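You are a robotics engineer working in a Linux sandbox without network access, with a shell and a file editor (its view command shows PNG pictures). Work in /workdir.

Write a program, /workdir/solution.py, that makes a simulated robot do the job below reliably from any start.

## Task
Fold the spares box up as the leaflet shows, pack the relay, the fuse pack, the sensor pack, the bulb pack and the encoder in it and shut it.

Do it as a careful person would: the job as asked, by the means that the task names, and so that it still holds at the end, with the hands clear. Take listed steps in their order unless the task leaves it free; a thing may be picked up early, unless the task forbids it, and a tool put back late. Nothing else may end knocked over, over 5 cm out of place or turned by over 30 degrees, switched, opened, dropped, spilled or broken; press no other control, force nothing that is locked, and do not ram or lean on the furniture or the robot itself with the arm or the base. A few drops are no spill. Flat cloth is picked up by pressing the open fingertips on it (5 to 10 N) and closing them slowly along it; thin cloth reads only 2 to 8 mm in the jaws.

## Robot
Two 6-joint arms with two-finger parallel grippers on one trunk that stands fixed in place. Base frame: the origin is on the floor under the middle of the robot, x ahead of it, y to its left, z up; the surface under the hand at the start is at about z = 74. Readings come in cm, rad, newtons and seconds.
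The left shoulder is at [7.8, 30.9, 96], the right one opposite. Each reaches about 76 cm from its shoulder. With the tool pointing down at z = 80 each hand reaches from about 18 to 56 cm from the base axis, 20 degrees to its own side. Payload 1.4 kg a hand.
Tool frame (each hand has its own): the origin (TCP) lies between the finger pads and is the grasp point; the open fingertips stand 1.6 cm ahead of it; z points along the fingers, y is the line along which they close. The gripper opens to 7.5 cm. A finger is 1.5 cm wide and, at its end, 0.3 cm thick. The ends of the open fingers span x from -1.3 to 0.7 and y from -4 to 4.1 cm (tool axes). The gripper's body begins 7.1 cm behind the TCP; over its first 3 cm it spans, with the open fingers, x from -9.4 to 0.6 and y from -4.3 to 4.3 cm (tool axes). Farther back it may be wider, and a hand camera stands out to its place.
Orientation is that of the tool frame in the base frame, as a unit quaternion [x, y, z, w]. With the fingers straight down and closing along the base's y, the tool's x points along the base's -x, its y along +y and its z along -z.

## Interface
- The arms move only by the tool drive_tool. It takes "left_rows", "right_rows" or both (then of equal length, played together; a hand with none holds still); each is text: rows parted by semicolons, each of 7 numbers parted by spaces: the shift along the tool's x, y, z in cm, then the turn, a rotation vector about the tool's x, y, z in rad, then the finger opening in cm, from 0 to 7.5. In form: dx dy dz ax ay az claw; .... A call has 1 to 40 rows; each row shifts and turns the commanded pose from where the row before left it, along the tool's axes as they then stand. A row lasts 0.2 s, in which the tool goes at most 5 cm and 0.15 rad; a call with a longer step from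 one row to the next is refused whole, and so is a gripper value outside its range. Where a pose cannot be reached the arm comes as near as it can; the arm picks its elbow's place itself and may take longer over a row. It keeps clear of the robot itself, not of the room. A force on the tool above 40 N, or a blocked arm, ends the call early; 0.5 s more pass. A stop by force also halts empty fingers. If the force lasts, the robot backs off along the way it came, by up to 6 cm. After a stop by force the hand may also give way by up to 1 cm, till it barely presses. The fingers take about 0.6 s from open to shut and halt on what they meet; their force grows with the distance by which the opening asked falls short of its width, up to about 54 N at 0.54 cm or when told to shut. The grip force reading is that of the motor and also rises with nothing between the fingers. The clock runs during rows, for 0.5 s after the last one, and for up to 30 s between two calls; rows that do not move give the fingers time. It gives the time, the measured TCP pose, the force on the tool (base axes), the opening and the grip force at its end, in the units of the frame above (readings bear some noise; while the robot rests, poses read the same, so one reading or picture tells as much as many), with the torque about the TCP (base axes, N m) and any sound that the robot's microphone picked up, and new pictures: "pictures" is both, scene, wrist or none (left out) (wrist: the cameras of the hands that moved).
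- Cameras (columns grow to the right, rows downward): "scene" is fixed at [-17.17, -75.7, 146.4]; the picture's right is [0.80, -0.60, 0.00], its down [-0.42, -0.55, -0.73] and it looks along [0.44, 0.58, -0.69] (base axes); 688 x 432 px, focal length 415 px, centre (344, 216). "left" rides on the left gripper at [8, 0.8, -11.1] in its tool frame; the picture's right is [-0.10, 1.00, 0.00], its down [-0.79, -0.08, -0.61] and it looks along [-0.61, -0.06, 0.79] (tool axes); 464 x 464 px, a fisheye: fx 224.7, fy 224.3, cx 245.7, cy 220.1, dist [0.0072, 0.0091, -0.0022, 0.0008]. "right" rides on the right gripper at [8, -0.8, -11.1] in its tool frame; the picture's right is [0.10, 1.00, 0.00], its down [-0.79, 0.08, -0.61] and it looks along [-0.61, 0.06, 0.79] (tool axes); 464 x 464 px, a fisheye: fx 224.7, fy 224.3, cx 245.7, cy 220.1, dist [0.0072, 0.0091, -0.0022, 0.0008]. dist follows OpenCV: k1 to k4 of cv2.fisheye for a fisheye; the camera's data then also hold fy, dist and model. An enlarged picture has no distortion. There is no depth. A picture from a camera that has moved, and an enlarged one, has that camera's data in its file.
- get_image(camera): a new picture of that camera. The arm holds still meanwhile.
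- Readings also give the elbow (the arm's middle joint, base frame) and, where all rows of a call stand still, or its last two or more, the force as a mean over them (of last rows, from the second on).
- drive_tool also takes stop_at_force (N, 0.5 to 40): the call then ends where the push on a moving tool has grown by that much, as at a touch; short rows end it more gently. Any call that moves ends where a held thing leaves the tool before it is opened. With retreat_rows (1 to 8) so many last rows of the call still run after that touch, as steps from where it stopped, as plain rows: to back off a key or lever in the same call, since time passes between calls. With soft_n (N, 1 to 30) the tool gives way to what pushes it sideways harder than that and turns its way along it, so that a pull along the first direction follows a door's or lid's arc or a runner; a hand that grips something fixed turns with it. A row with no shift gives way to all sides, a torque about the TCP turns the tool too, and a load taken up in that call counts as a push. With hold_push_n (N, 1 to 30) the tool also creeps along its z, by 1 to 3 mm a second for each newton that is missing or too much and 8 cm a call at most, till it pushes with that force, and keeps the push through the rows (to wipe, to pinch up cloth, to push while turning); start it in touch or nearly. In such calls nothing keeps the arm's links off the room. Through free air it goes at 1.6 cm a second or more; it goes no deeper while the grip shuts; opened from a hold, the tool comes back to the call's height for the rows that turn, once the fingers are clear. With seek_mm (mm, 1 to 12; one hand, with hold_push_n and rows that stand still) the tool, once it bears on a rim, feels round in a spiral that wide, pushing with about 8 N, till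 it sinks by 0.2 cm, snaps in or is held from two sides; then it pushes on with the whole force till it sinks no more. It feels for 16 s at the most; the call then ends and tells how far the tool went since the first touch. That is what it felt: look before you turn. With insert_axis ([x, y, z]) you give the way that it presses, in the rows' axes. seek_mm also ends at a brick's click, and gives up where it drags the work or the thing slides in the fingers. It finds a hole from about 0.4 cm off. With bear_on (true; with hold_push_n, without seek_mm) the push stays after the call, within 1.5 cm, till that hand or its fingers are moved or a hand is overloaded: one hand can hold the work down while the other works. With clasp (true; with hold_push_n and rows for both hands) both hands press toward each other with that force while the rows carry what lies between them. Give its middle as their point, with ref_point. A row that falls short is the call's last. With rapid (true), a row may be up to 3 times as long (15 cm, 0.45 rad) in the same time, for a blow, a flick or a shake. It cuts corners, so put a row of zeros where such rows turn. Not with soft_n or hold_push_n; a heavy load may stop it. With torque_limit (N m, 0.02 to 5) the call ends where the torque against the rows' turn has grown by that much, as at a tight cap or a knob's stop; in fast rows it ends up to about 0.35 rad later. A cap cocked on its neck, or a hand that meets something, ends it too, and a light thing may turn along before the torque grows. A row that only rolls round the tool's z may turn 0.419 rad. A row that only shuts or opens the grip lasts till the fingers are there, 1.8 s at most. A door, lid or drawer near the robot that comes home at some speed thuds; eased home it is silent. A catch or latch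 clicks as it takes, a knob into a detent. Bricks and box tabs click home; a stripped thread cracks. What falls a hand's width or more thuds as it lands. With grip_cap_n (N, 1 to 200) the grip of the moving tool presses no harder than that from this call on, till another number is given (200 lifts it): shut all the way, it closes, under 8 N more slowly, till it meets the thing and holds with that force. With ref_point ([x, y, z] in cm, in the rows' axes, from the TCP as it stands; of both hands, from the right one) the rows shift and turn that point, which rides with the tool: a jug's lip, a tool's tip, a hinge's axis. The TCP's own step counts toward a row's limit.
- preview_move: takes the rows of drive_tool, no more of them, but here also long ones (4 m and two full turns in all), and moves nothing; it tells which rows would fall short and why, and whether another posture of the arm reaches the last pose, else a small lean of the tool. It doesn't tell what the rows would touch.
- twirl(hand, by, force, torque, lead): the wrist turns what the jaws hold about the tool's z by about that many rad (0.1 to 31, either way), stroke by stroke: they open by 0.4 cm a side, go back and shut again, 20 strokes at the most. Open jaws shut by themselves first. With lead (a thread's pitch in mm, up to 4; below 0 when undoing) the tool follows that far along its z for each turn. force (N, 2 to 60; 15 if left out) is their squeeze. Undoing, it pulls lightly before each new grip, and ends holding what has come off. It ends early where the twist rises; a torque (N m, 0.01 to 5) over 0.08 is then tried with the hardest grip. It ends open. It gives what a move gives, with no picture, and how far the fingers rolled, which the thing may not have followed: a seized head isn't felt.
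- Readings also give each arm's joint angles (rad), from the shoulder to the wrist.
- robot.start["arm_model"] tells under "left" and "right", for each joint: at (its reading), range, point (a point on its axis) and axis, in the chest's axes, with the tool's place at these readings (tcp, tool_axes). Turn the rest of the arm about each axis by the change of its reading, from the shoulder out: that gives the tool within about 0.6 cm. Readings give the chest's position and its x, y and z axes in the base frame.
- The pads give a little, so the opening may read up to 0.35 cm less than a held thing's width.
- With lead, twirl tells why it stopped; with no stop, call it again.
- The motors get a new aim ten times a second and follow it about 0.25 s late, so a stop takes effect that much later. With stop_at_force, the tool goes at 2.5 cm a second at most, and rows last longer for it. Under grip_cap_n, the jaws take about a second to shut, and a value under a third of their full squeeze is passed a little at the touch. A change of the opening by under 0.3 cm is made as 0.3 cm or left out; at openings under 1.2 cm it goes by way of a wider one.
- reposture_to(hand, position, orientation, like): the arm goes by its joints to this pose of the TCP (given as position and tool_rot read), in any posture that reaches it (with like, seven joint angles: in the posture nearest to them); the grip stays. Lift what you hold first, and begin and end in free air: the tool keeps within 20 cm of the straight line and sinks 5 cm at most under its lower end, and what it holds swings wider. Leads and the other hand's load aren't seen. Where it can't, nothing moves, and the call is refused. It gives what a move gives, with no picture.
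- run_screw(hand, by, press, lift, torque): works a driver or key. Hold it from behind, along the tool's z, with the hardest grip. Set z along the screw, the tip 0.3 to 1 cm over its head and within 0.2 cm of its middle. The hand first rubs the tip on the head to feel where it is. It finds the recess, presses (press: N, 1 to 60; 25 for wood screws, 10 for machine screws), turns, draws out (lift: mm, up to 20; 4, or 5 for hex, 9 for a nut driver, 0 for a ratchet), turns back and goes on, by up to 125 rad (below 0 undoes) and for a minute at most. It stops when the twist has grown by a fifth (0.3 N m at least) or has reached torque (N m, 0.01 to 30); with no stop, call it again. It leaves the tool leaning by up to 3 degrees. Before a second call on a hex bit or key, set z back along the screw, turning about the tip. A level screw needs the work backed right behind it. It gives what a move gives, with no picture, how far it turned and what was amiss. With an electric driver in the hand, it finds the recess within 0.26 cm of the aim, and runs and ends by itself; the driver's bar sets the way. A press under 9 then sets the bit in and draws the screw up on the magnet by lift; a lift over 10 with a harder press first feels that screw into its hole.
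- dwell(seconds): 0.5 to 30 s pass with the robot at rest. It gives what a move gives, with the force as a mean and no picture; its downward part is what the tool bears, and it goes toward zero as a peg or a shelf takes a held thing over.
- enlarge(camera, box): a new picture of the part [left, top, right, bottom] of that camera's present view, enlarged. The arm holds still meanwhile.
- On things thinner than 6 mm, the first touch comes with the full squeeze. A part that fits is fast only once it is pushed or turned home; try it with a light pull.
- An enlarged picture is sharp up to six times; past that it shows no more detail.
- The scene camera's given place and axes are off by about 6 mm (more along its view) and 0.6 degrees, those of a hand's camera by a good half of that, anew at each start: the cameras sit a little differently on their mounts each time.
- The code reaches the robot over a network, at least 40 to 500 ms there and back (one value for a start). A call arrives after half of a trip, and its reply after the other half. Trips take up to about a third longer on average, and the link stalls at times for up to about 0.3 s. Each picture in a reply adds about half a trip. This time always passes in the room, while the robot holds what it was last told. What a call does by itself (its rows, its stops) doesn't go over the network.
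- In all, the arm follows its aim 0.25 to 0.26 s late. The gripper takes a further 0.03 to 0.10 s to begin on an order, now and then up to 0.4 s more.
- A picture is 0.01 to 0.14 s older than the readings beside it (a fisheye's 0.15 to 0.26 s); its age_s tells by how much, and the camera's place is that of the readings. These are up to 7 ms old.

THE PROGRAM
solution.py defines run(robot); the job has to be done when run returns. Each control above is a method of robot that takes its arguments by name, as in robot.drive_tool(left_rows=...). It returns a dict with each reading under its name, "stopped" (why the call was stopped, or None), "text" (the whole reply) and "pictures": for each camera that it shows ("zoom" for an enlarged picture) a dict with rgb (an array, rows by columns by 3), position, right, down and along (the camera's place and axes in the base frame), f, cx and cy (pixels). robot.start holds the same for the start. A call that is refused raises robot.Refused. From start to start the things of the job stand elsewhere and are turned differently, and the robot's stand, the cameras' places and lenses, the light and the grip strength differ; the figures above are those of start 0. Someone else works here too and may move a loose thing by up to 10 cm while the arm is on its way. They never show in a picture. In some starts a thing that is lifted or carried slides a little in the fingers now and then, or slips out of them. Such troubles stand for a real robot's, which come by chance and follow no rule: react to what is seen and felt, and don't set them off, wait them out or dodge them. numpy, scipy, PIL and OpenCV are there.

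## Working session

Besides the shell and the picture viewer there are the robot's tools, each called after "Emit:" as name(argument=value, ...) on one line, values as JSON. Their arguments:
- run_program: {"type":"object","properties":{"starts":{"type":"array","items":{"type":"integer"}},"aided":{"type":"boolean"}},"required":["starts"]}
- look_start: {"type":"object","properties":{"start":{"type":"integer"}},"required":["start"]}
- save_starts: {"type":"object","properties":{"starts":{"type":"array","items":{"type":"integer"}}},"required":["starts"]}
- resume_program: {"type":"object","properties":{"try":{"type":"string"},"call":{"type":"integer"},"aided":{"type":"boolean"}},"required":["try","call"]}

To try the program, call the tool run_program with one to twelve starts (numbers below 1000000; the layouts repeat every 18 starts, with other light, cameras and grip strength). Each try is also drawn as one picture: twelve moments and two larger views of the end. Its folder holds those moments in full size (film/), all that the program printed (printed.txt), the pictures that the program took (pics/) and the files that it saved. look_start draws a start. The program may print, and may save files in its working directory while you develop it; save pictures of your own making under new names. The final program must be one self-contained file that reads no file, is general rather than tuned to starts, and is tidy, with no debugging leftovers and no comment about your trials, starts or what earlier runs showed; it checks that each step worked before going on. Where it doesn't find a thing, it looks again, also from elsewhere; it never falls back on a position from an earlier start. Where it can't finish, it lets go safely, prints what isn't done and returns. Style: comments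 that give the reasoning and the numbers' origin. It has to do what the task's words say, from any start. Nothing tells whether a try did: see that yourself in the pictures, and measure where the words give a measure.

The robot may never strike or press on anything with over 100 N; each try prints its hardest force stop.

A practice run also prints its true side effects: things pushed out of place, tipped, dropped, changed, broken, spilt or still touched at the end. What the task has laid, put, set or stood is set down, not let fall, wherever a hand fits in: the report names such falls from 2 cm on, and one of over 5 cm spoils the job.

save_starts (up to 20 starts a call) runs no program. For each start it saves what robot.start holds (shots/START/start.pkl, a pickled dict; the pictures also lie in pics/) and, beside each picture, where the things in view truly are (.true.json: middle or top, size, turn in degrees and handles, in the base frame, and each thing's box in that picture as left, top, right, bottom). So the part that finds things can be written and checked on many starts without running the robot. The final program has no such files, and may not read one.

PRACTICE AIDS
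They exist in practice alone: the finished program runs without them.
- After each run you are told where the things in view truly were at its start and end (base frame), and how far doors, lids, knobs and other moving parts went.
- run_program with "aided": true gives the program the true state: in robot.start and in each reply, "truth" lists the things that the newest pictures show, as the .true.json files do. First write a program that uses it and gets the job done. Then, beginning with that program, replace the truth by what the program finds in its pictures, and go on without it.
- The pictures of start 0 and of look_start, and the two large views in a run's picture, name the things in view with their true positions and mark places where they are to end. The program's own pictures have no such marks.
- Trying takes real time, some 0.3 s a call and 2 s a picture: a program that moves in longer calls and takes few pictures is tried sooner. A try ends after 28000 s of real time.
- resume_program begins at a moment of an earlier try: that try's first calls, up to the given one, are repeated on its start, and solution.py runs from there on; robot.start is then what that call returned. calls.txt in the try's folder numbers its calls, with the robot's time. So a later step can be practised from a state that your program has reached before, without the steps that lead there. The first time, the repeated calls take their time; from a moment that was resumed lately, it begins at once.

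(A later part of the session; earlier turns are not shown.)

```bash
cd /workdir; cat src/j_job.py | sed -n 420,830p
```

```text
            if hands.opening(h) < .3:
                raise Failed("the front wall is not between the fingers")

        for stage in ((-8, 1.6, 0, 200), (0, 1.6, 0, 200), (0, .5, 20, 10), (0, .5, 20, 6), (0, .5, 14, 40), (8, .5, 14, 40)):
            if hands.clicks < 2:
                squeeze(*stage)
        squeeze(0, .8, 0, 20)
        hands.follow(h, hands.pose(h), 5, still=3)
        hands.follow(h, raised(hands.pose(h), 9), grip_cap_n=200)

    def swaying(self):
        """The grips that hold the box by a side wall while the front comes up: by one that leans far out, if any does."""
        grips = self.planner.grips([n for n in SIDES if self.box[n] < 62] or SIDES, force=18.0, sway=11)
        if not grips:
            raise Failed("a side wall has fallen")
        return grips

    def roll(self, levers):
        """The front ears stop the front wall at upright only if a side wall stands true, so the other hand grips one.
        But an ear that stands out a little over the flat wall would lock it by friction. So till the wall is 18 degrees
        short of upright, that hand leans its side out, which lifts the ear's tip to where the wall can push it in."""
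        hands = self.hands
        tilts = [-50] if self.box["front"] < 20 else [-50, -42, -34]       # only a flat hand gets under a low edge
        choices = (lambda: combinations(Roll, self.box, levers[0], station=[-2, 0, 2], tilt=tilts, **Astride.CHOICES),
                   self.swaying)
        self.plan(*choices)
        # The inner wall would come down on an ear that stands farther in than the wall's top is wide.
        for name in [n for n in SIDES if self.box[n] < 82] + [n for n in EARS[2:] if self.box[n] > 93]:
            self.straighten(name)
        way, holder = self.both(*choices)
        hands.clicks, steep = 0, max(way.bent - 6, 0)
        hands.follow(holder.hand, self.box.base @ holder.poses[3], push=(-holder.force * Z, TIP), step=1.2)
        self.tell(holder, "swayed")  # dbg
        self.get_under(way)
        self.push_up(way, 0, steep)
        hands.follow(holder.hand, self.box.base @ holder.poses[2], push=(-holder.force * Z, TIP), step=1.2)
        self.tell(holder, "righted")  # dbg
        self.push_up(way, steep, way.bent)
        if apply(inv(self.box.base) @ hands.pose(way.hand), way.points[way.bent])[1] < apply(way.path, way.points)[way.bent, 1] - 1.6:
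            raise Failed("the front wall does not come up")
        levers.pop(0)
        if self.shove(way, way.bent, len(way.path) - 7, 7, 12) < 145:
            if levers[0] == Roll.FAR:      # the raised wall hides the ears, so for every third try both are taken to stand too far in
                hands.box = self.box.bent(dict.fromkeys(EARS[2:], 97))
            raise Failed("the inner wall does not go down")
        self.rock(way)
        self.let_go(holder)

    def swing(self, way, holder):
        """Swings a wall up by a grip on a panel beyond it, lets its crease set, and lets go where it comes to rest."""
        hands, h = self.hands, way.hand
        self.grasp(way)
        self.tell(way, "gripped")  # dbg
        self.shove(way, 0, len(way.path) - 1, 12, 8)
        hands.wait(SETTING)
        self.tell(way, "swung")  # dbg
        hands.follow(h, self.box.base @ way.rest, step=1.5)
        self.let_go(holder)
        here = hands.pose(h)
        hands.follow(h, [here, here, here @ pose(p=-7 * Z)], [3, 5, 5], step=2)

    def hoist(self):
        way, holder = self.both(lambda: combinations(Hoist, self.box, station=[-2, 0, 2], **Astride.CHOICES), self.swaying)
        self.hands.follow(holder.hand, self.box.base @ holder.poses[3], push=(-holder.force * Z, TIP), step=1.2)
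        self.swing(way, holder)

    def seat(self):
        """Presses on the rolled wall's top till its tabs click home."""
        hands = self.hands
        way, _ = self.both(lambda: combinations(Seat, hand=HANDS, station=[-4, 0, 4], sign=[1, -1], lean=[-20, 0, 20]), list)
        hands.settle(way.hand, self.box.base @ raised(way.poses[1], 1), within=.2)
        for force in (8, 16, 24):
            if hands.clicks < 2:
                hands.follow(way.hand, [self.box.base @ raised(way.poses[1], -.3)] * 2, push=(-force * Z, TIP), step=1.2)
        self.let_go(way)

    def close_front(self):
        hands, presses, levers = self.hands, [], [Roll.PLAIN, Roll.PLAIN, Roll.FAR] * 4
        rolled = dict.fromkeys(FRONT[:3] + SIDES + EARS[2:], 90)
        review = lambda: self.inspect({"front": (0, 72), "top,inner": (0, 66)}, rolled, (0, -8, 26))

        def once():
            fallen = {name: (52, 95) for name in SIDES if self.box[name] <= 50}
            if fallen:                                     # work on its ears has knocked a side down, too far for a grip
                self.fold(fallen, (-1, 0, 1))
            if self.box["front,top,inner"] < 19:           # a slight bend lets a finger under the strip's edge
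                self.fold({"top": (23, 0)}, (-1, 0, 1), (49, 42, 33))
            if self.box["front"] < 25 and self.box["top,inner"] > Hoist.STEEP:
                if self.box["inner"] > self.box["top"] - 5:      # the second crease has gone weak; a short lever spares it
                    levers[0] = Roll.NEAR
                self.hoist()
                self.inspect({"front": (0, 72), "top,inner": (0, 66)}, eye=(0, -8, 26))
                if self.box["front"] < 25:
                    raise Failed("the front wall does not stay up")
            if self.box["front"] < 80:
                self.roll(levers)
            elif len(presses) % 2 == 0:
                way, _ = self.both(lambda: combinations(Hold, name=["front"], station=[-2, 0, 2], force=[18.0], **Astride.CHOICES), list)
                presses.append(way)
                self.grasp(way)
                self.rock(way)
            else:
                presses.append(self.seat())
                self.planner.spurned.append(self.tried)
            review()
            if self.box["front"] < 80:
                raise Failed("the front wall springs open")

        self.until(lambda: self.box["front"] >= 80 and (hands.clicks >= 2 or len(presses) > 5), once, review, 9)

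    # ------------------------------------------------------------------------------------------------ the items
    def carry(self, item, way, turned, goal, boxed=False):
        """Takes the item up and sets it down at `goal`, which moves along with the box if `boxed`."""
        hands, h, self.tried = self.hands, way.hand, way.key
        print("carry", item.name, way.key, item.T[:2, 3], "->", goal[:2, 3])  # dbg
        before = item.T
        hands.park(OTHER[h])
        self.hover(way, before @ turned)
        if not self.sight([hands.picture(h)], item, 13, 1.1):
            self.seek(item)
            hands.park(OTHER[h])
        source = item.T @ turned
        print("   seen off by", (inv(before) @ item.T)[:2, 3], "%.0f" % heading(inv(before) @ item.T), hands.robot.item(item))  # dbg
        if np.isinf(self.planner.costs([way], source[None], -3)) or self.planner.gap(way, source, hands.litter(item), self.box) < -.5:
            raise Failed("the %s has been moved" % item.name)
        if norm(hands.pose(h)[:3, 3] - (source @ way.poses[0])[:3, 3]) > 2.5:
            self.hover(way, source)
        hands.settle(h, source @ way.poses[1])
        hands.follow(h, source @ way.poses[2], push=(-Z, TIP), step=1.5)
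        if apply(hands.pose(h), TIP)[2] > apply(source @ way.poses[2], TIP)[2] + 1:
            raise Failed("a finger has landed on the %s" % item.name)
        hands.play(h, hands.aim[h], 0, still=1, grip_cap_n=20)
        print("   width %.2f" % hands.opening(h), "tip", apply(inv(source) @ hands.pose(h), TIP))  # dbg
        hands.loose.remove(item)
        hands.carrier = h
        try:
            held = lambda: hands.opening(h) > 1.2
            if held():
                hands.follow(h, source @ way.poses[[1, 0]], step=2.5)
            if held():
                self.hover(way, goal, 0)
            if held() and boxed:
                slot = inv(self.box.base) @ goal
                self.look(h)
                goal = self.box.base @ slot
            if held():
                hands.settle(h, goal @ way.poses[1], within=.3)
                hands.follow(h, raised(goal @ way.poses[2], -.1), push=(-2 * Z, TIP), step=1.5)
            if not held():
                raise Failed("the %s is not in the fingers" % item.name)
            if apply(hands.pose(h), TIP)[2] > apply(goal @ way.poses[2], TIP)[2] + 1.5:
                raise Failed("the %s has met something on its way down" % item.name)
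            hands.play(h, hands.aim[h], hands.opening(h) + 1.1, still=2)
            hands.carrier = None
        finally:
            under = hands.pose(h) @ inv(way.poses[2])
            item.T = pose(turn(Z, heading(under)), [*under[:2, 3], TABLE])
            hands.loose.append(item)
        hands.follow(h, goal @ way.poses[[1, 0]], step=2.5)
        hands.play(h, hands.aim[h], OPEN, grip_cap_n=200)
        # In the box, a wall or another item may hide it; there it can only lie where the fingers have let it go.
        if not self.sight([hands.picture(h)], item, 4, 1.1) and not boxed:
            self.seek(item)
        print("   put off by", (inv(goal) @ item.T)[:2, 3], hands.robot.item(item))  # dbg

    def rake(self, item):
        hands = self.hands
        cloud = np.vstack([self.box.cloud(), hands.litter(item)])
        # It goes 9 cm, best toward x = 42, the middle of the hands' reach, and to where there is room round it.
        shifts = 9 * turn(Z, np.arange(0, 360, 20.0))[:, 0]
        path = apply(item.T, shifts * np.array([.5, 1])[:, None, None])
        room = np.minimum(hands.room.gap(path), cKDTree(cloud).query(path)[0]) - item.size[0] / 2
        worth = np.minimum(room[1], 5) - abs(path[1, :, 0] - 42)
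        ways = [way for k in np.argsort(-worth) if room[:, k].min() > 1
                for way in self.planner.ranked(combinations(Rake, hands.arm, item, shifts[k], **Rake.CHOICES), item.T, 2)[:40]]
        # The balls that wrap the hand are a little generous, so a tight way is better than none.
        way = next((way for least in (.6, 0, -.6) for way in ways if self.planner.gap(way, item.T, hands.litter(item), self.box) > least), None)
        if way is None:
            raise Failed("the %s is out of reach" % item.name)
        h, self.tried, before = way.hand, way.key, item.T
        print("rake", item.name, way.key, item.T[:2, 3])  # dbg
        hands.park(OTHER[h])
        self.hover(way, item.T)
        self.sight([hands.picture(h)], item, 13, 1.1)
        if norm(item.T[:3, 3] - before[:3, 3]) > 3:
            raise Failed("the %s has been moved" % item.name)
        before = item.T
        print("   ", hands.robot.item(item))  # dbg
        hands.settle(h, before @ raised(way.poses[1], 1.2))
        self.bear(h, before @ way.poses[1], way.point, way.force)
        hands.follow(h, before @ blend(way.poses[1], way.poses[2], [.25, .5, .75, 1]), push=(-way.force * Z, way.point), step=1)
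        hands.follow(h, before @ way.poses[2:], step=2)
        item.T = before @ pose(p=way.shift)
        self.sight([hands.picture(h)], item, 13, 1.1) or self.seek(item)
        print("   ", hands.robot.item(item))  # dbg
        if norm(item.T[:3, 3] - before[:3, 3]) < 2:
            raise Failed("the %s does not come along" % item.name)

    def clear(self, uses, ground):
        """Carries items off that lie on this ground, or in the way of the hands in these uses (way, place of the box)."""
        balls = [self.hands.arm[way.hand].balls(self.hands.arm[way.hand].solve(base @ way.poses), way.openings) for way, base in uses]
        centres = np.vstack([ground] + [c.reshape(-1, 3) for c, _ in balls])
        radii = np.concatenate([np.ones(len(ground))] + [np.tile(r, len(c)) for c, r in balls])
        zone = centres[centres[:, 2] - radii < TABLE + 4]
        movable, moving = [item for item in self.hands.loose if not item.stuck], []
        todo = lambda: [item for item in movable if (cdist(item.cloud(), centres) - radii).min() < 1]

        def once():
            for item in todo():
                found = self.planner.transfer(item, *self.planner.spots(item, zone))
                if found:
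                    moving.append(item)
                    return self.carry(item, *found)
            moving.append(todo()[0])
            moving[-1].stuck = True
            self.rake(moving[-1])
            moving[-1].stuck = False

        self.until(lambda: not todo() or len(moving) > 8, once, lambda: self.seek(moving[-1]) if moving else None, 3)

    def slots(self, item, rear=6.9):
        """The free ones of six places in the box, as poses in its frame. Items lie lengthwise from its front to y = `rear`,
        clear of the back ears (y over 7.6) and of where the lid's flap (y below -6.2) and its wings come down."""
        places = [(x, y, CARD / 2) for x in (-5, 0, 5) for y in (item.size[0] / 2 - 5.7, rear - item.size[0] / 2)]
        poses = pose(turn(Z, [[90], [-90]]), places).reshape(-1, 4, 4)
        taken = np.vstack([other.cloud() for other in self.packed.values()] + [apply(inv(self.box.base), self.hands.litter(item))])
        return poses[[cdist(apply(T, item.points)[:, :2], taken[:, :2]).min(initial=9) > .8 for T in poses]]

    def inside(self, item):
        return (abs(apply(inv(self.box.base), item.cloud())[:, :2] - (0, .7)) < (9.3, 7.7)).all()

    def stow(self, item):
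        item.T = inv(self.box.base) @ item.T
        self.hands.loose.remove(item)
        self.packed[item.name] = item

    def pack(self):
        hands, planner, moving, lost, missed = self.hands, self.planner, [], [], Counter()

        def review():
            missed[moving[-1]] += 1
            self.inspect()
            try:
                self.seek(moving[-1])
            except Failed:                 # it may have fallen behind another item, so those go first
                lost.append(moving[-1])

        def once():
            moving.append(hands.loose[0])
            if len(moving) > 25:
                raise Failed("the %s does not get into the box" % moving[-1].name)
            # A back ear that is brushed outward locks the back wall, so where they can, item and fingers keep 1 cm more from the ears.
            rooms = [(5.9, self.box.bent(dict.fromkeys(EARS[:2], 104))), (6.9, self.box)]
            for item in sorted(hands.loose, key=lambda item: (lost.count(item), -item.size[0])):
                found = first_of(planner.transfer(item, box.base @ self.slots(item, rear), into=box) for rear, box in rooms)
                if found:
                    moving[-1] = item
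                    if missed[item] > 2:       # its place may be the trouble, as right beside the robot's body
                        missed[item] = -1
                        return self.rake(item)
                    self.carry(item, *found, boxed=True)
                    if not self.inside(item):
                        raise Failed("the %s does not lie in the box" % item.name)
                    return self.stow(item)
                if self.inside(item):          # it has slipped into the box, to where no grip fits
                    return self.stow(item)
            # No grip suits both an item and the box: the item goes by way of a place where one does, or is raked to one.
            item = moving[-1]
            found = planner.by_way(item, self.box.base @ self.slots(item))
            self.carry(item, *found) if found else self.rake(item)

        self.until(lambda: not hands.loose, once, review, 13)

    # ------------------------------------------------------------------------------------------------ the lid
    def edge(self):
        """Where the middle of the lid's front edge is, in the box's frame."""
        return apply(inv(self.box.base), self.box.point("lid", PIVOT[NAMES.index("flap")]))

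    def raise_lid(self):
        """Leaves the lid's edge high enough for a finger to get under it, with the hand clear of the table."""
        hands, review = self.hands, lambda: self.inspect({"back": (0, 45)}, eye=(14, 10, 26))

        def once():
            ways = lambda: combinations(Raise, self.box, name=["flap", "right wing", "left wing"], station=[-2, 0, 2], **Astride.CHOICES)
            self.swing(*self.both(ways, lambda: self.planner.grips(force=16.0, height=2.9, stations=(-4, -2))))
            hands.box = self.box.bent({"back": 22})
            review()
            if self.edge()[2] < 4.8:
                raise Failed("the lid does not stay up")

        self.until(lambda: self.edge()[2] >= 4.8, once, review)

    def shutting(self):
        """The ways to shut the lid, and to hold the box for that by the top of its front wall."""
        ways = lambda: combinations(Shut, self.box, station=[-2.5, 0, 2.5], tilt=[-42, -34, -26], **Astride.CHOICES)
        return ways, lambda: self.pins(LEDGE, 10) if ways()[0].shared else []

    def poise(self, way, lid):
        """Holds the lid at this angle with the inner finger before the flap. That leaves it under 1 cm, so it goes by pictures."""
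        for _ in range(2):
            self.look(way.hand, {"lid": (40, 90)}, 1)
            if self.box["back,lid"] < 90 + way.NEAR - 12:
                raise Failed("the lid does not go down")
            self.hands.settle(way.hand, self.box.base @ way.tuck(lid, OPEN), within=.2)

    def tuck(self, way):
        """Once it bears on the front wall, the flap won't slide. So the inner finger pushes it in while it hangs free,
        and the outer one then lowers the lid; if that sinks past its landing, the flap is behind the wall. A flap
        that stands far out butts on the pad and shoves the box instead; with the lid a little lower, it slides off."""
        hands, h = self.hands, way.hand
        for tried, (lid, opening) in enumerate([(way.NEAR, 4), (way.NEAR + 3, 3.6), (way.NEAR, 3.2)]):
            if tried:
                self.poise(way, lid)
            base, openings = self.box.base, np.linspace(OPEN, opening, 3)
            hands.follow(h, base @ [way.tuck(lid, claw) for claw in openings], openings, step=1, still=2, grip_cap_n=12)
            self.tell(way, "pushed %.1f" % opening)  # dbg
            hands.follow(h, base @ way.tuck(way.LANDS + 6, opening), opening, (-3 * Z, way.finger(opening, 1)), step=1, still=2)
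            self.tell(way, "lowered")  # dbg
            if apply(inv(base) @ hands.pose(h), way.finger(hands.opening(h), 1))[2] < way.tips[np.searchsorted(way.angles, way.LANDS), 2] - .05:
                opening = max(hands.opening(h) + 1.2, 5.2)
                return hands.follow(h, base @ way.tuck(way.LANDS + 3, opening), opening, (-3 * Z, way.finger(opening, 1)), step=1)
            hands.follow(h, base @ [way.tuck(way.LANDS - 3, 5.5), way.tuck(way.NEAR - 3, OPEN)], [5.5, OPEN], step=1, still=2)
        raise Failed("the lid's flap does not go in")

    def press_home(self, way):
        """Presses the lid down, and forward, since the push on its flap has leant the back wall out."""
        hands, h, base = self.hands, way.hand, self.box.base
        for lid, down, forward in ((84, 2, 0), (90, 2, 0), (90, 7, 2), (90, 12, 3)):
            push = (-down * Z - forward * base[:3, 1], way.finger(OPEN, 1))
            hands.follow(h, base @ way.path[np.searchsorted(way.angles, lid)], OPEN, push, step=1, still=1)
            self.tell(way, "pressed %d" % down)  # dbg
        hands.wait(SETTING)
        hands.follow(h, base @ [raised(way.path[-1], up) for up in (0, 2, 8)], step=1.5, grip_cap_n=200)

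    def shut(self):
        hands, shut = self.hands, lambda: self.edge()[1] < -6 and self.edge()[2] < 5.9
        review = lambda: self.inspect({"back": (0, 92), "lid": (0, 92)}, {"back": 90, "lid": 90}, (15, -6, 24))
        tucked = lambda: self.box["back,lid"] > 90 + Shut.LANDS + 3
        # A back ear that has been brushed outward wedges on the back wall, at about 78 degrees, and locks it.
        self.inspect(dict.fromkeys(EARS[:2], (72, 98)))
        strays = [name for name in EARS[:2] if self.box[name] < 84]

        def once():
            while strays:
                self.straighten(strays.pop())
            way, holder = self.both(*self.shutting())
            h, (alone, near), ajar = way.hand, np.searchsorted(way.angles, [way.ALONE, way.NEAR]), tucked()
            if holder:
                self.get_under(way)
                self.push_up(way, 0, way.bent)
                strays[:] = SIDES + ["right wing", "left wing"]            # what can stop the lid on its way down
                if self.shove(way, way.bent, alone, 12, 4, tries=0) < way.ALONE - 5:
                    raise Failed("the lid's wings do not go in")
                hands.box = self.box.bent({"back": 90, "lid": way.ALONE, EARS[0]: 90, EARS[1]: 90})
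                # The flap's edge hangs right over the holder, so that backs out along its own length before it rises.
                away = pose(p=np.outer([0, 3, 3, 0], Z)) @ holder.poses[[1, 1, 1, 0]] @ pose(p=np.outer([0, 0, -6, -6], Z))
                hands.follow(holder.hand, self.box.base @ away, step=3)
                hands.travel(holder.hand, PARKED[holder.hand], alone=True)
                self.look(h, {"lid": (35, 65)}, 2)
            else:
                hands.settle(h, self.box.base @ way.path[0])
            self.shove(way, alone if holder else 0, near, 6, 3, tries=1)
            if not ajar:
                hands.box = self.box.bent({"back": 90, "lid": way.NEAR})
            self.poise(way, way.NEAR)
            self.tell(way, "tilted")  # dbg
            strays.clear()
            if not (ajar and tucked()):
                self.tuck(way)
            self.press_home(way)
            hands.box = self.box.bent({"back": 90, "lid": 90})
            review()
            if not shut():
                raise Failed("the lid does not stay shut")

        self.until(shut, once, review)

    def steps(self):
        """The leaflet's steps in their order, with the packing before the last."""
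        return [("finding the blank and the items", self.take_stock),
                ("folding the sides up", lambda: self.fold(dict.fromkeys(SIDES, (80, 149)))),
                ("turning the ears in", self.fold_ears),
                ("raising the front wall and locking it over the ears", self.close_front),
                # Under 85 degrees a wing catches on its side's top. The flap is left lower, to rub on the front wall and hold the lid.
                ("folding the lid's wings and flap up", lambda: self.fold({"right wing": (87, 155), "left wing": (87, 155), "flap": (74, 140)})),
                ("raising the lid", self.raise_lid),
                # With the box already where the lid can be shut, it need not be drawn about full.
                ("packing the items", lambda: (self.plan(*self.shutting()), self.pack())),
                ("shutting the lid", self.shut)]
```

```bash
cd /workdir; cat src/h_ways.py
```

```text
# ---------------------------------------------------------------------------------------------------- ways to work
SIDES = ["right side", "left side"]
FRONT = ["front", "top", "inner", "right tab", "left tab"]
ROLLED = FRONT + ["right front ear", "left front ear"]
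END = TIP - .3 * X                     # the middle of the shut fingers' end, which is 1.5 by 0.6 cm


class Way:
    """One way to do a step: the hand, and its key poses and openings in the frame of the box or item. The hand has to
    keep off the box but for the panels in `ignores`. It bears with `force`, or with `least` if it can't do more, on
    the points in `stands`, which need the table under them."""
    cost, force, least, stands, ignores = 0.0, 0.0, 0.0, np.zeros((1, 3)), []
    sweeps = []                        # angles that the creases pass, at which the box must not meet the hand that holds it
    shared = None                      # how many of the key poses that hand stays for, if not for all


def combinations(kind, *fixed, **choices):
    """A way for each combination of the choices, which also serves as its key."""
    ways = []
    for values in itertools.product(*choices.values()):
        ways.append(kind(*fixed, **dict(zip(choices, values))))
        ways[-1].key = (kind.__name__, *values)
    return ways


def bearing(deg):
    """Unit vectors in a crease's frame, at these angles up from the flat panel."""
    return np.stack([cos(deg), 0 * cos(deg), sin(deg)], -1)


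def strip(wall, top, up, bend, out):
    """The point `out` cm along the panel beyond a wall and its top, with the wall at `up` and the rest bent by `bend`."""
    return wall * bearing(up) + top * bearing(up + bend / 2) + out * bearing(up + bend)


class Astride(Way):
    """A hand astride a crease, `station` cm from its middle, closing across it. `sign` says which way round the hand
    is, and `lean` how far it leans along the crease. The crease's frame has x out along the flat panel and z up."""
    CHOICES = dict(hand=HANDS, sign=[1, -1], lean=[-30, -15, 0, 15, 30])

    def __init__(self, name, hand, station, sign, lean):
        self.name, self.hand, self.sign, self.lean, self.cost = name, hand, sign, lean, abs(lean) / 30
        k = NAMES.index(name)
        out, along = np.cross(Z, AXIS[k]), station + 22 * ("wing" in name)
        self.frame = pose(np.column_stack([out, np.cross(Z, out), Z]), PIVOT[k] + abs(AXIS[k]) * along)

    def finger(self, opening, side):
        """The tip of the outer (1) or inner (-1) finger, in the tool frame."""
        return TIP + np.asarray(side * self.sign * opening / 2)[..., None] * Y

    def at(self, tilt, opening, x, z, side=-1):
        """The pose with that finger's tip at (x, z) of the crease's frame. A positive tilt raises the outer finger."""
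        R = turn(Y, -np.asarray(tilt, float)) @ turn(X, self.lean) @ frame(-Z, self.sign * Y)
        place = np.asarray(x)[..., None] * X + (np.asarray(z)[..., None] + .5 * abs(sin(self.lean))) * Z
        return self.frame @ placed(R, place, self.finger(np.asarray(opening, float), side))


class Fold(Astride):
    """One finger pins the card inside the crease, the other works the flap from outside, up to a tilt of `tilt`.
    The two creases of the front wall's top bend as one."""
    force, least = 26.0, 20.0          # with less, the flap levers the pinned panel off the table
    GAP = .6                           # between the outer pad and the flap's edge, for the hand to come down
    HOOKS = 27                         # the angle from which the flap's edge slides up a closing pad (friction 0.5)

    def __init__(self, box, name, hand, station, sign, lean, tilt):
        super().__init__(name, hand, station, sign, lean)
        self.creases, outer = ("top,inner", "inner") if name == "top" else (name, name)
        x = np.arange(3, 6, .02)
        self.length = x[_inside(NAMES.index(outer), apply(self.frame, x[:, None] * X)) > 0].max()
        self.angle, self.tilt = box[self.creases], tilt
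        self.inset = min(5.6, OPEN - self.GAP - self.length * max(cos(self.angle), 0))
        if name == "top":              # squeezed at a high tilt, a flat strip buckles at its second crease only
            best = 33 if self.angle < 4 else 42
            self.cost += (tilt - best) / 5 if tilt >= best else np.inf
        else:
            self.cost += (49 - tilt) / 15 if self.angle < self.HOOKS else abs(42 - tilt) / 15
        # To reach the edge of a flat flap, the outer finger goes down on the table. The pad begins 0.5 cm from the
        # finger's corner on the side of the tool's -x, so a lean to that side lifts the pad off the edge.
        self.level = -3.5 * (self.angle < 10)
        self.cost += (self.angle < 10) * (2.5 if sign * lean > 0 else .5 * bool(lean))
        # The last pose is for a look at the flap's inner face: from straight above, a standing flap is seen edge-on.
        self.openings, over = np.array([OPEN, OPEN, 6, 3, OPEN, OPEN]), max(self.length * sin(self.angle), 2) + 2.5
        self.poses = self.at([-2, -2, tilt / 2, tilt, tilt, tilt / 2], self.openings, -self.inset, [over, .15, .15, .15, .15, 7])
        self.stands = apply(self.frame, [[-self.inset, 0, 0], [0, 0, 0]])
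        self.ignores = list(itertools.compress(NAMES, CARRIES[NAMES.index(name)]))


class Hold(Astride):
    """A grip on both faces of a standing wall, `height` cm up and leaning out by `slant` degrees: to draw the box over
    the table, or to hold it down with that wall upright. If there is a `sway`, a last pose leans it out by that much."""

    def __init__(self, name, hand, station, sign, lean, force=0.0, height=2.2, slant=0, sway=0):
        super().__init__(name, hand, station, sign, lean)
        self.openings, self.force, self.least = np.array([5, 5, 0, 0][:3 + bool(sway)]), force, .6 * force
        slants = np.array([slant, slant, slant, sway])
        out = height * sin(slants) + [.8, .8, 0, 0] if name != "front" else -.34
        self.poses = self.at(-slants, 0, out, np.array([6.5, height, height, height]))[:len(self.openings)]
        self.ignores, self.stands = ROLLED if name == "front" else [name], apply(self.frame, [[-1, 0, 0]]) * (force > 0)


class Nudge(Hold):
    """A grip on a wing of the raised lid that leans it in."""

    def __init__(self, box, name, hand, station, sign, lean):
        super().__init__(name, hand, station, sign, lean, sway=-16)
        self.poses = inv(box.base) @ box.panels()[NAMES.index("lid")] @ self.poses


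class Pinch(Hold):
    """A grip on an ear, higher up than any item reaches. It turns a back ear in, off the back wall; and a front ear out,
    so far that one that has stayed at 100 degrees then stays at 90, while one at 85 is not bent for good."""

    def __init__(self, box, name, hand, station, sign, lean):
        mirror, front = np.sign(OUTLINE[NAMES.index(name)].mean(0)), "front" in name
        super().__init__("front", hand, station * mirror[0], sign, lean, height=3)
        angles = np.array([box[name], box[name], 90, 69 if front else 100])
        swings = about(np.r_[mirror * (9.65, 7.82), 0], Z, mirror.prod() * (angles - 90))
        self.poses, self.openings = swings @ pose(p=0 * Y if front else 15.64 * Y) @ self.poses[[0, 1, 2, 2]], np.array([3.8, 3.8, 0, 0])
        self.name, self.ignores = name, [name] + FRONT * front


class Press(Way):
    """Shut fingers that press on a spot by the lowest corner of their end, to pin the box while the other hand works.
    They lean out from the arm's foot and to one side, and are rolled from the middle of the wrist's range."""
    CHOICES = dict(hand=HANDS, lean=[-15, 0, 15, 30, 42], side=[-32, -16, 0, 16, 32], roll=[-90, -45, 0, 45, 90])

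    def __init__(self, arms, base, force, spot, hand, lean, side, roll):
        self.hand, self.force, self.least, self.stands, self.openings = hand, force, .6 * force, np.array([spot]), np.zeros(2)
        self.ignores = ROLLED if spot[2] > 1 else []
        self.out = base[:3, :3].T @ unit((apply(base, spot) - arms[hand].foot) * [1, 1, 0])
        R = turn(self.out, side) @ turn(np.cross(self.out, Z), lean) @ frame(-Z, -self.out) @ turn(Z, roll)
        self.point = END - np.clip(8 * R[2], -1, 1) * [.75, .3, 0]
        self.poses = placed(R, self.stands + [[0, 0, 6], [0, 0, 0]], self.point)
        # The nearer to the box's middle, the less the box tends to turn about the fingers.
        self.cost = norm(self.stands[0]) / 8 + np.hypot(lean, side) / 40


class Seat(Way):
    """Shut fingers press on the top of the rolled wall, with the 1.5 cm of their ends across it."""
    force, least, ignores = 24.0, 18.0, ROLLED

    def __init__(self, hand, station, sign, lean):
        self.hand, self.stands, self.openings, self.cost = hand, np.array([[station, -7.7, 4.95]]), np.zeros(2), abs(lean) / 20
        self.poses = placed(turn(Y, lean) @ frame(-Z, sign * Y), self.stands + [[0, 0, 5], [0, 0, 0]], END)


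class Poke(Way):
    """Shut fingers push an ear round while the other hand holds the box. They lean back so that only their tips
    touch it, low down: a push at its top would tip the side wall in and jam the ear on the card under it, or later
    bend the wall out. `facing` is the angle from the push to the tool's x at first; the hand follows a share of the turn.
    Where room is short it starts with only a `part` of its lean, since the first degrees take little force."""
    CHOICES = dict(hand=HANDS, facing=range(-150, 181, 30), share=[1, .66, .33, 0], part=[1, .35])
    RADIUS, HEIGHT = 4.3, 1.7

    def __init__(self, box, name, hand, facing, share, part):
        self.name, self.hand, self.ignores = name, hand, [name]
        side = PARENT[NAMES.index(name)]
        mirror = np.r_[np.sign(OUTLINE[NAMES.index(name)].mean(0)), 1]
        way = lambda deg: (cos(deg)[:, None] * Y - sin(deg)[:, None] * X) * mirror
        self.angles = e = np.arange(-27, 151, 3.0)
        ahead, off = way(e + 90), facing + (share - 1) * e
        # Over their last 3.2 cm the fingers widen by 1.3 cm on their backs and by 1.9 cm on the side of the tool's -x.
        lean = 5 + atan(np.hypot(1.3 * sin(off), 1.9 * np.minimum(cos(off), 0)), 3.2)
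        R = turn(np.cross(ahead, Z), lean * np.interp(e, [0, 33], [part, 1])) @ frame(-Z, way(e + 90 + off))
        clear = CARD / 2 + np.hypot(.75 * cos(off), .3 * sin(off))
        tips = [9.65, 7.82, self.HEIGHT] * mirror + self.RADIUS * way(e) - clear[:, None] * ahead
        # On a side wall that leans out, the ear rises as it turns in; tips that got under it would lever the wall down.
        leaning = about(PIVOT[side], AXIS[side], np.clip(box.angles[side], 72, 90) - 92)
        self.path, self.ahead = placed(R, apply(leaning, tips), END), rotate(leaning, ahead)
        self.claws, self.points = 0 * e, np.tile(END, (len(e), 1))
        self.pushes = np.interp(e, [-8, 15, 150], [0, 1, 2.6])[:, None] * self.ahead
        keys = self.path[np.searchsorted(e, [-27, 0, 30, 63, 105, 150])]
        self.poses = np.concatenate([raised(keys[:1], 6), keys, raised(keys[3:4], 6)])
        self.openings, self.cost = np.zeros(len(self.poses)), lean.mean() / 25 + 1.5 * (1 - part)


class Roll(Astride):
    """A fingertip gets under the raised edge of the front strip, pushes it up till the wall stands, and bends the inner
    wall over and down. The other finger then meets it from outside the front wall."""
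    WALL, TOP, INNER = 4.79, .68, 4.67
    NEAR, PLAIN, FAR = .8, 1.8, 3.0    # levers: how far beyond the top's creases the tip may push
    ignores, sweeps = FRONT, [{"front": 90, "top": half, "inner": half} for half in (15, 30, 45, 60)]

    def __init__(self, box, lever, hand, station, sign, lean, tilt):
        super().__init__("front", hand, station, sign, lean)
        first, rise = np.clip(box["top,inner"], 0, 150), np.arange(np.clip(box["front"] - 6, 0, 84), 90, 3)
        self.angles = bend = np.r_[first + 0 * rise, np.linspace(first, 180, int((180 - first) / 3) + 1)]
        up, self.bent = np.r_[rise, np.full(len(bend) - len(rise), 90)], len(rise)
        # The edge rides on the finger's back, which is 22 degrees steeper than the finger, till the strip is steeper still.
        edge, back = strip(self.WALL, self.TOP, up, bend, self.INNER), 112 + tilt
        # The top's two creases lie so close that a push far out bends only the weaker one, and the tabs then hang too
        # high. So the tip goes to `lever` cm from them till the top is bent: at once if there is room under the edge, else
        # when the wall stands, since friction from sliding there in the rise would bend the top instead of the wall.
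        overlap, most = np.clip((edge[0, 2] - .8) / sin(back), 1.47, 2.1), self.INNER - lever
        overlap = np.minimum(np.interp(bend - first, [0, 30], [overlap, most]), np.interp(bend, [110, 145], [most, 1.47]))
        tips = edge - overlap[:, None] * bearing(np.maximum(up + bend, back)) + .3 * bearing(np.maximum(up + np.minimum(bend, 120), back) - 90)
        tips[:, 2] = np.maximum(tips[:, 2], .35)
        tilts = np.maximum(np.interp(bend, [0, 60, 90, 160], [tilt, max(tilt, -46), max(tilt, -37), 0]) + up - 90, tilt)
        # The outer fingertip stays 1 cm below the front wall's top. Once the push on the strip is downward, it has to
        # hold that wall against the ears, or the strip would come to lie on them.
        outside = (np.where(up < 90, .15, np.interp(bend, [55, 90], [1, .15])) - (tips * bearing(up - 90)).sum(1)) / np.maximum(sin(up - tilts), .3)
        below = ((tips * bearing(up)).sum(1) - 3.8) / np.maximum(-cos(up - tilts), .1)
        widest = np.maximum((tips[:, 2] - 2.5) / sin(-tilt), outside * (bend > 90))          # it keeps 2.5 cm off the table
        self.claws = np.clip(np.minimum(np.maximum(outside, below), widest), 0, OPEN)
        # While the edge rides on the finger, friction lifts it, and that needs a push along the strip.
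        # A strip that is steep already needs less of it, and would fold under it.
        along = np.interp(up + bend, [back, back + 25], [4 * np.interp(first, [30, 50], [1, .4]), -.5])
        rising = (np.interp(up + bend, [first, first + 9], [-.5, 1.8])[:, None] * bearing(up + bend + 90) -
                  along[:, None] * bearing(up + bend / 2) + np.interp(first, [45, 90], [0, 3.5]) * bearing(up + 90))
        start = tips[0] + 1.5 * bearing(max(up[0] + first, 90) - 90)
        if box["front"] > 30 and first > 82:
            # A wall that has sprung open half-way is pushed up by the outer finger, with the inner one out of the way.
            tilts[:self.bent], self.claws[:self.bent] = tilt, OPEN
            tips[:self.bent] = 3.2 * bearing(rise) + .15 * bearing(rise - 90) + OPEN * bearing(180 + tilt)
            rising, start = np.interp(up, [up[0], 90], [0, 5])[:, None] * bearing(up + 90), tips[0] + 2.5 * X
        inward, down = (np.interp(bend, [0, 15, 45, 90, 115, 150, 180], f)
                        for f in ([1.5, 3.5, 3.5, 3, 3, 2.2, 1.5], [0, 0, 2, 7, 7.5, 5.5, 4]))
        down *= np.interp(bend, [110, 145], [(self.PLAIN + self.TOP) / (lever + self.TOP), 1])
        self.pushes = rotate(self.frame, np.where(up[:, None] < 90, rising, -np.c_[inward, 0 * bend, down]))
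        self.path, self.points = self.at(tilts, self.claws, tips[:, 0], tips[:, 2]), self.finger(self.claws, -1)
        self.ahead = rotate(self.frame, bearing(up + bend + 90))
        claw, now = min(self.claws[0] + 2.5 * (first > 60), OPEN), strip(self.WALL, self.TOP, box["front"], first, self.INNER)
        entry = self.at(tilts[0], claw, max(now[0] + 2, start[0]), np.array([max(now[2], start[2], 3) + 3, start[2]]))
        keys = np.r_[0, self.bent // 2, np.linspace(self.bent, len(bend) - 1, 5).astype(int)]
        self.poses = np.concatenate([entry, self.path[keys], self.at([10], 0, -.34, 1.8)])
        self.openings, self.cost = np.r_[claw, claw, self.claws[keys], 0], self.cost + (50 + tilt) / 20


class Hoist(Astride):
    """A grip on the inner wall, which pulls the front wall upright and the strip beyond it straight again."""
    STEEP = 36                         # bent farther, a strip gives a push too little lever: it folds, and the wall stays down
    ignores, sweeps = FRONT, [{"front": up, "top": 0, "inner": 0} for up in (60, 90)]

    def __init__(self, box, hand, station, sign, lean):
        super().__init__("front", hand, station, sign, lean)
        self.angles = up = np.arange(90, box["front"] - 1, -3)[::-1]
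        held = lambda up, slope: self.at(slope - 90, 0, *strip(Roll.WALL, Roll.TOP, up, slope - up, 2.4).T[::2])
        self.path = held(up, np.linspace(box["front,top,inner"], 88, len(up)))
        self.claws, self.points, self.ahead = 0 * up, np.tile(TIP, (len(up), 1)), rotate(self.frame, bearing(up + 90))
        self.pushes, self.rest = np.linspace(1, 3, len(up))[:, None] * self.ahead, held(50, 80)
        self.poses = np.array([self.path[0] @ pose(p=-6 * Z), *self.path[[0, 0, len(up) // 2, -1]], self.rest @ pose(p=-7 * Z)])
        self.openings = np.array([3.5, 3.5, 0, 0, 0, 5])       # opened wider, the lower finger would meet the table


class Raise(Hold):
    """A grip on the lid's flap or one of its wings, which swings the lid and the back wall up as one piece."""
    ANGLE = 56

    def __init__(self, box, name, hand, station, sign, lean):
        super().__init__(name, hand, station, sign, lean)
        swing = lambda deg: about(PIVOT[NAMES.index("back")], X, deg)
        self.angles = np.arange(self.ANGLE, min(box["back"], 40), -1.5)[::-1]
        self.path, self.claws, self.points = swing(self.angles) @ self.poses[2], 0 * self.angles, np.tile(TIP, (len(self.angles), 1))
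        # A slight pull along the lid keeps its own crease straight.
        self.ahead, self.pushes = rotate(swing(self.angles), Z), rotate(swing(self.angles), [0, 2, 3])
        self.rest = swing(.6 * (self.ANGLE - 14)) @ self.poses[2]
        self.poses = np.concatenate([inv(box.base) @ box.panels()[NAMES.index("lid")] @ self.poses, self.path[[len(self.path) // 2, -1]]])
        self.openings = np.r_[self.openings, 0, 0]


class Shut(Astride):
    """The outer finger gets under the raised lid, pushes it up and bends it over the box. From ALONE degrees on, its
    push holds the box down by itself. The flap, whose crease can't be set beyond 90 degrees, would land on the front
    wall at LANDS degrees, so from NEAR on the inner finger stands before it, ready to tuck it in."""
    WALL, LID, LEVER, ALONE, NEAR, LANDS = 4.84, 15.32, 11, 51, 69, 77
    ignores, shared, sweeps = NAMES, 7, [{"back": 90, "lid": lid} for lid in (20, 32, 44, ALONE + 3)]

    def __init__(self, box, hand, station, sign, lean, tilt):
        super().__init__("back", hand, station, sign, lean)
        alone = box["back,lid"] > 90 + self.ALONE - 4      # a lid that has stayed this far down is met from above
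        first, rise = np.clip(box["lid"], 0, (self.NEAR if alone else self.ALONE) - 3), np.arange(np.clip(box["back"], 0, 84) - 3, 90, 3)
        self.angles = bend = np.r_[first + 0 * rise, np.arange(90, first, -1.5)[::-1]]
        up, self.bent = np.r_[rise, np.full(len(bend) - len(rise), 90)], len(rise)
        edge, slope = strip(self.WALL, 0, up, bend, self.LID), up + bend
        # The lid's edge rides on the finger's pad till the lid is the steeper of the two.
        inset = np.interp(slope, [50, 90], [2.2, self.LID - self.LEVER])
        self.tips = edge - inset[:, None] * bearing(np.maximum(slope, 90 + tilt)) + .2 * bearing(slope - 90)
        tilts = np.interp(slope - 90, [0, 35, 50, 75, 84], [tilt, max(tilt, -34), -20, -5, -10])
        self.claws = np.full(len(bend), OPEN)
        self.path, self.points = self.at(tilts, OPEN, self.tips[:, 0], self.tips[:, 2], 1), self.finger(self.claws, 1)
        self.ahead = rotate(self.frame, bearing(slope + 90))
        self.pushes = 2 * self.ahead
        last = [self.tuck(self.NEAR, OPEN), self.tuck(self.LANDS + 3, 4), self.path[-1]]
        if alone:
            self.shared, self.poses = 0, np.array([raised(self.path[0], 8), self.path[0], *last])
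        else:
            entry = raised(self.path[:1], -.5) @ pose(p=[[0, 0, -9], [0, 0, -2]])
            self.poses = np.array([*entry, *self.path[np.r_[0, self.bent // 2, self.bent, np.searchsorted(bend, [33, self.ALONE])]], *last])
        self.openings = np.r_[np.full(len(self.poses) - 2, OPEN), 4, OPEN]
        self.cost += (50 + tilt) / 20

    def tuck(self, lid, opening):
        """The outer finger on the lid at this angle, and the hand tilted so that the inner one just clears the front wall:
        a push high on the flap would press the lid down instead of bending the flap."""
        x, _, z = self.tips[np.searchsorted(self.angles, lid)]
        return self.at(np.interp(lid, [self.NEAR, self.NEAR + 3, self.LANDS + 3], [19, 15, 14]), opening, x, z, 1)


class Carry(Way):
    """A grip on an item, across its width or its length, with `spare` cm more opening than it needs. The hand leans
    only about the line along which it closes, so that both fingertips stay equally low, 0.45 cm over the table."""
    stands = NOTHING

    def __init__(self, item, hand, lengthwise, lean, spare):
        self.hand, self.width, self.cost = hand, item.size[1 - lengthwise], abs(lean) / 30 + lengthwise + (3 - spare) / 2
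        heights = .45 + .75 * abs(sin(lean)) + .8 * cos(lean) + np.array([7.5, 3, 0])
        self.poses = placed(turn(Z, 90 * lengthwise) @ turn(Y, lean) @ frame(-Z, X), np.outer(heights, Z), END - .8 * Z)
        self.openings = np.full(3, min(self.width + spare, OPEN))


class Rake(Press):
    """Shut fingers press on an item that no grip can get at, and slide it by `shift`."""
    CHOICES = dict(hand=HANDS, lean=[-20, 0, 20, 45, 54, 62], side=range(-48, 49, 16), roll=range(-90, 91, 45))

    def __init__(self, arms, item, shift, **slant):
        super().__init__(arms, item.T, 6.0, (0, 0, item.size[2]), **slant)
        self.shift, self.ignores = shift, []
        # The hand comes in from the side that the item is to go to, where there is room.
        self.poses, self.openings = pose(p=np.outer([.5, 0, 1, 1], shift)) @ self.poses[[0, 1, 1, 0]], np.zeros(4)
        self.stands = np.array([1.4 * self.shift])
```

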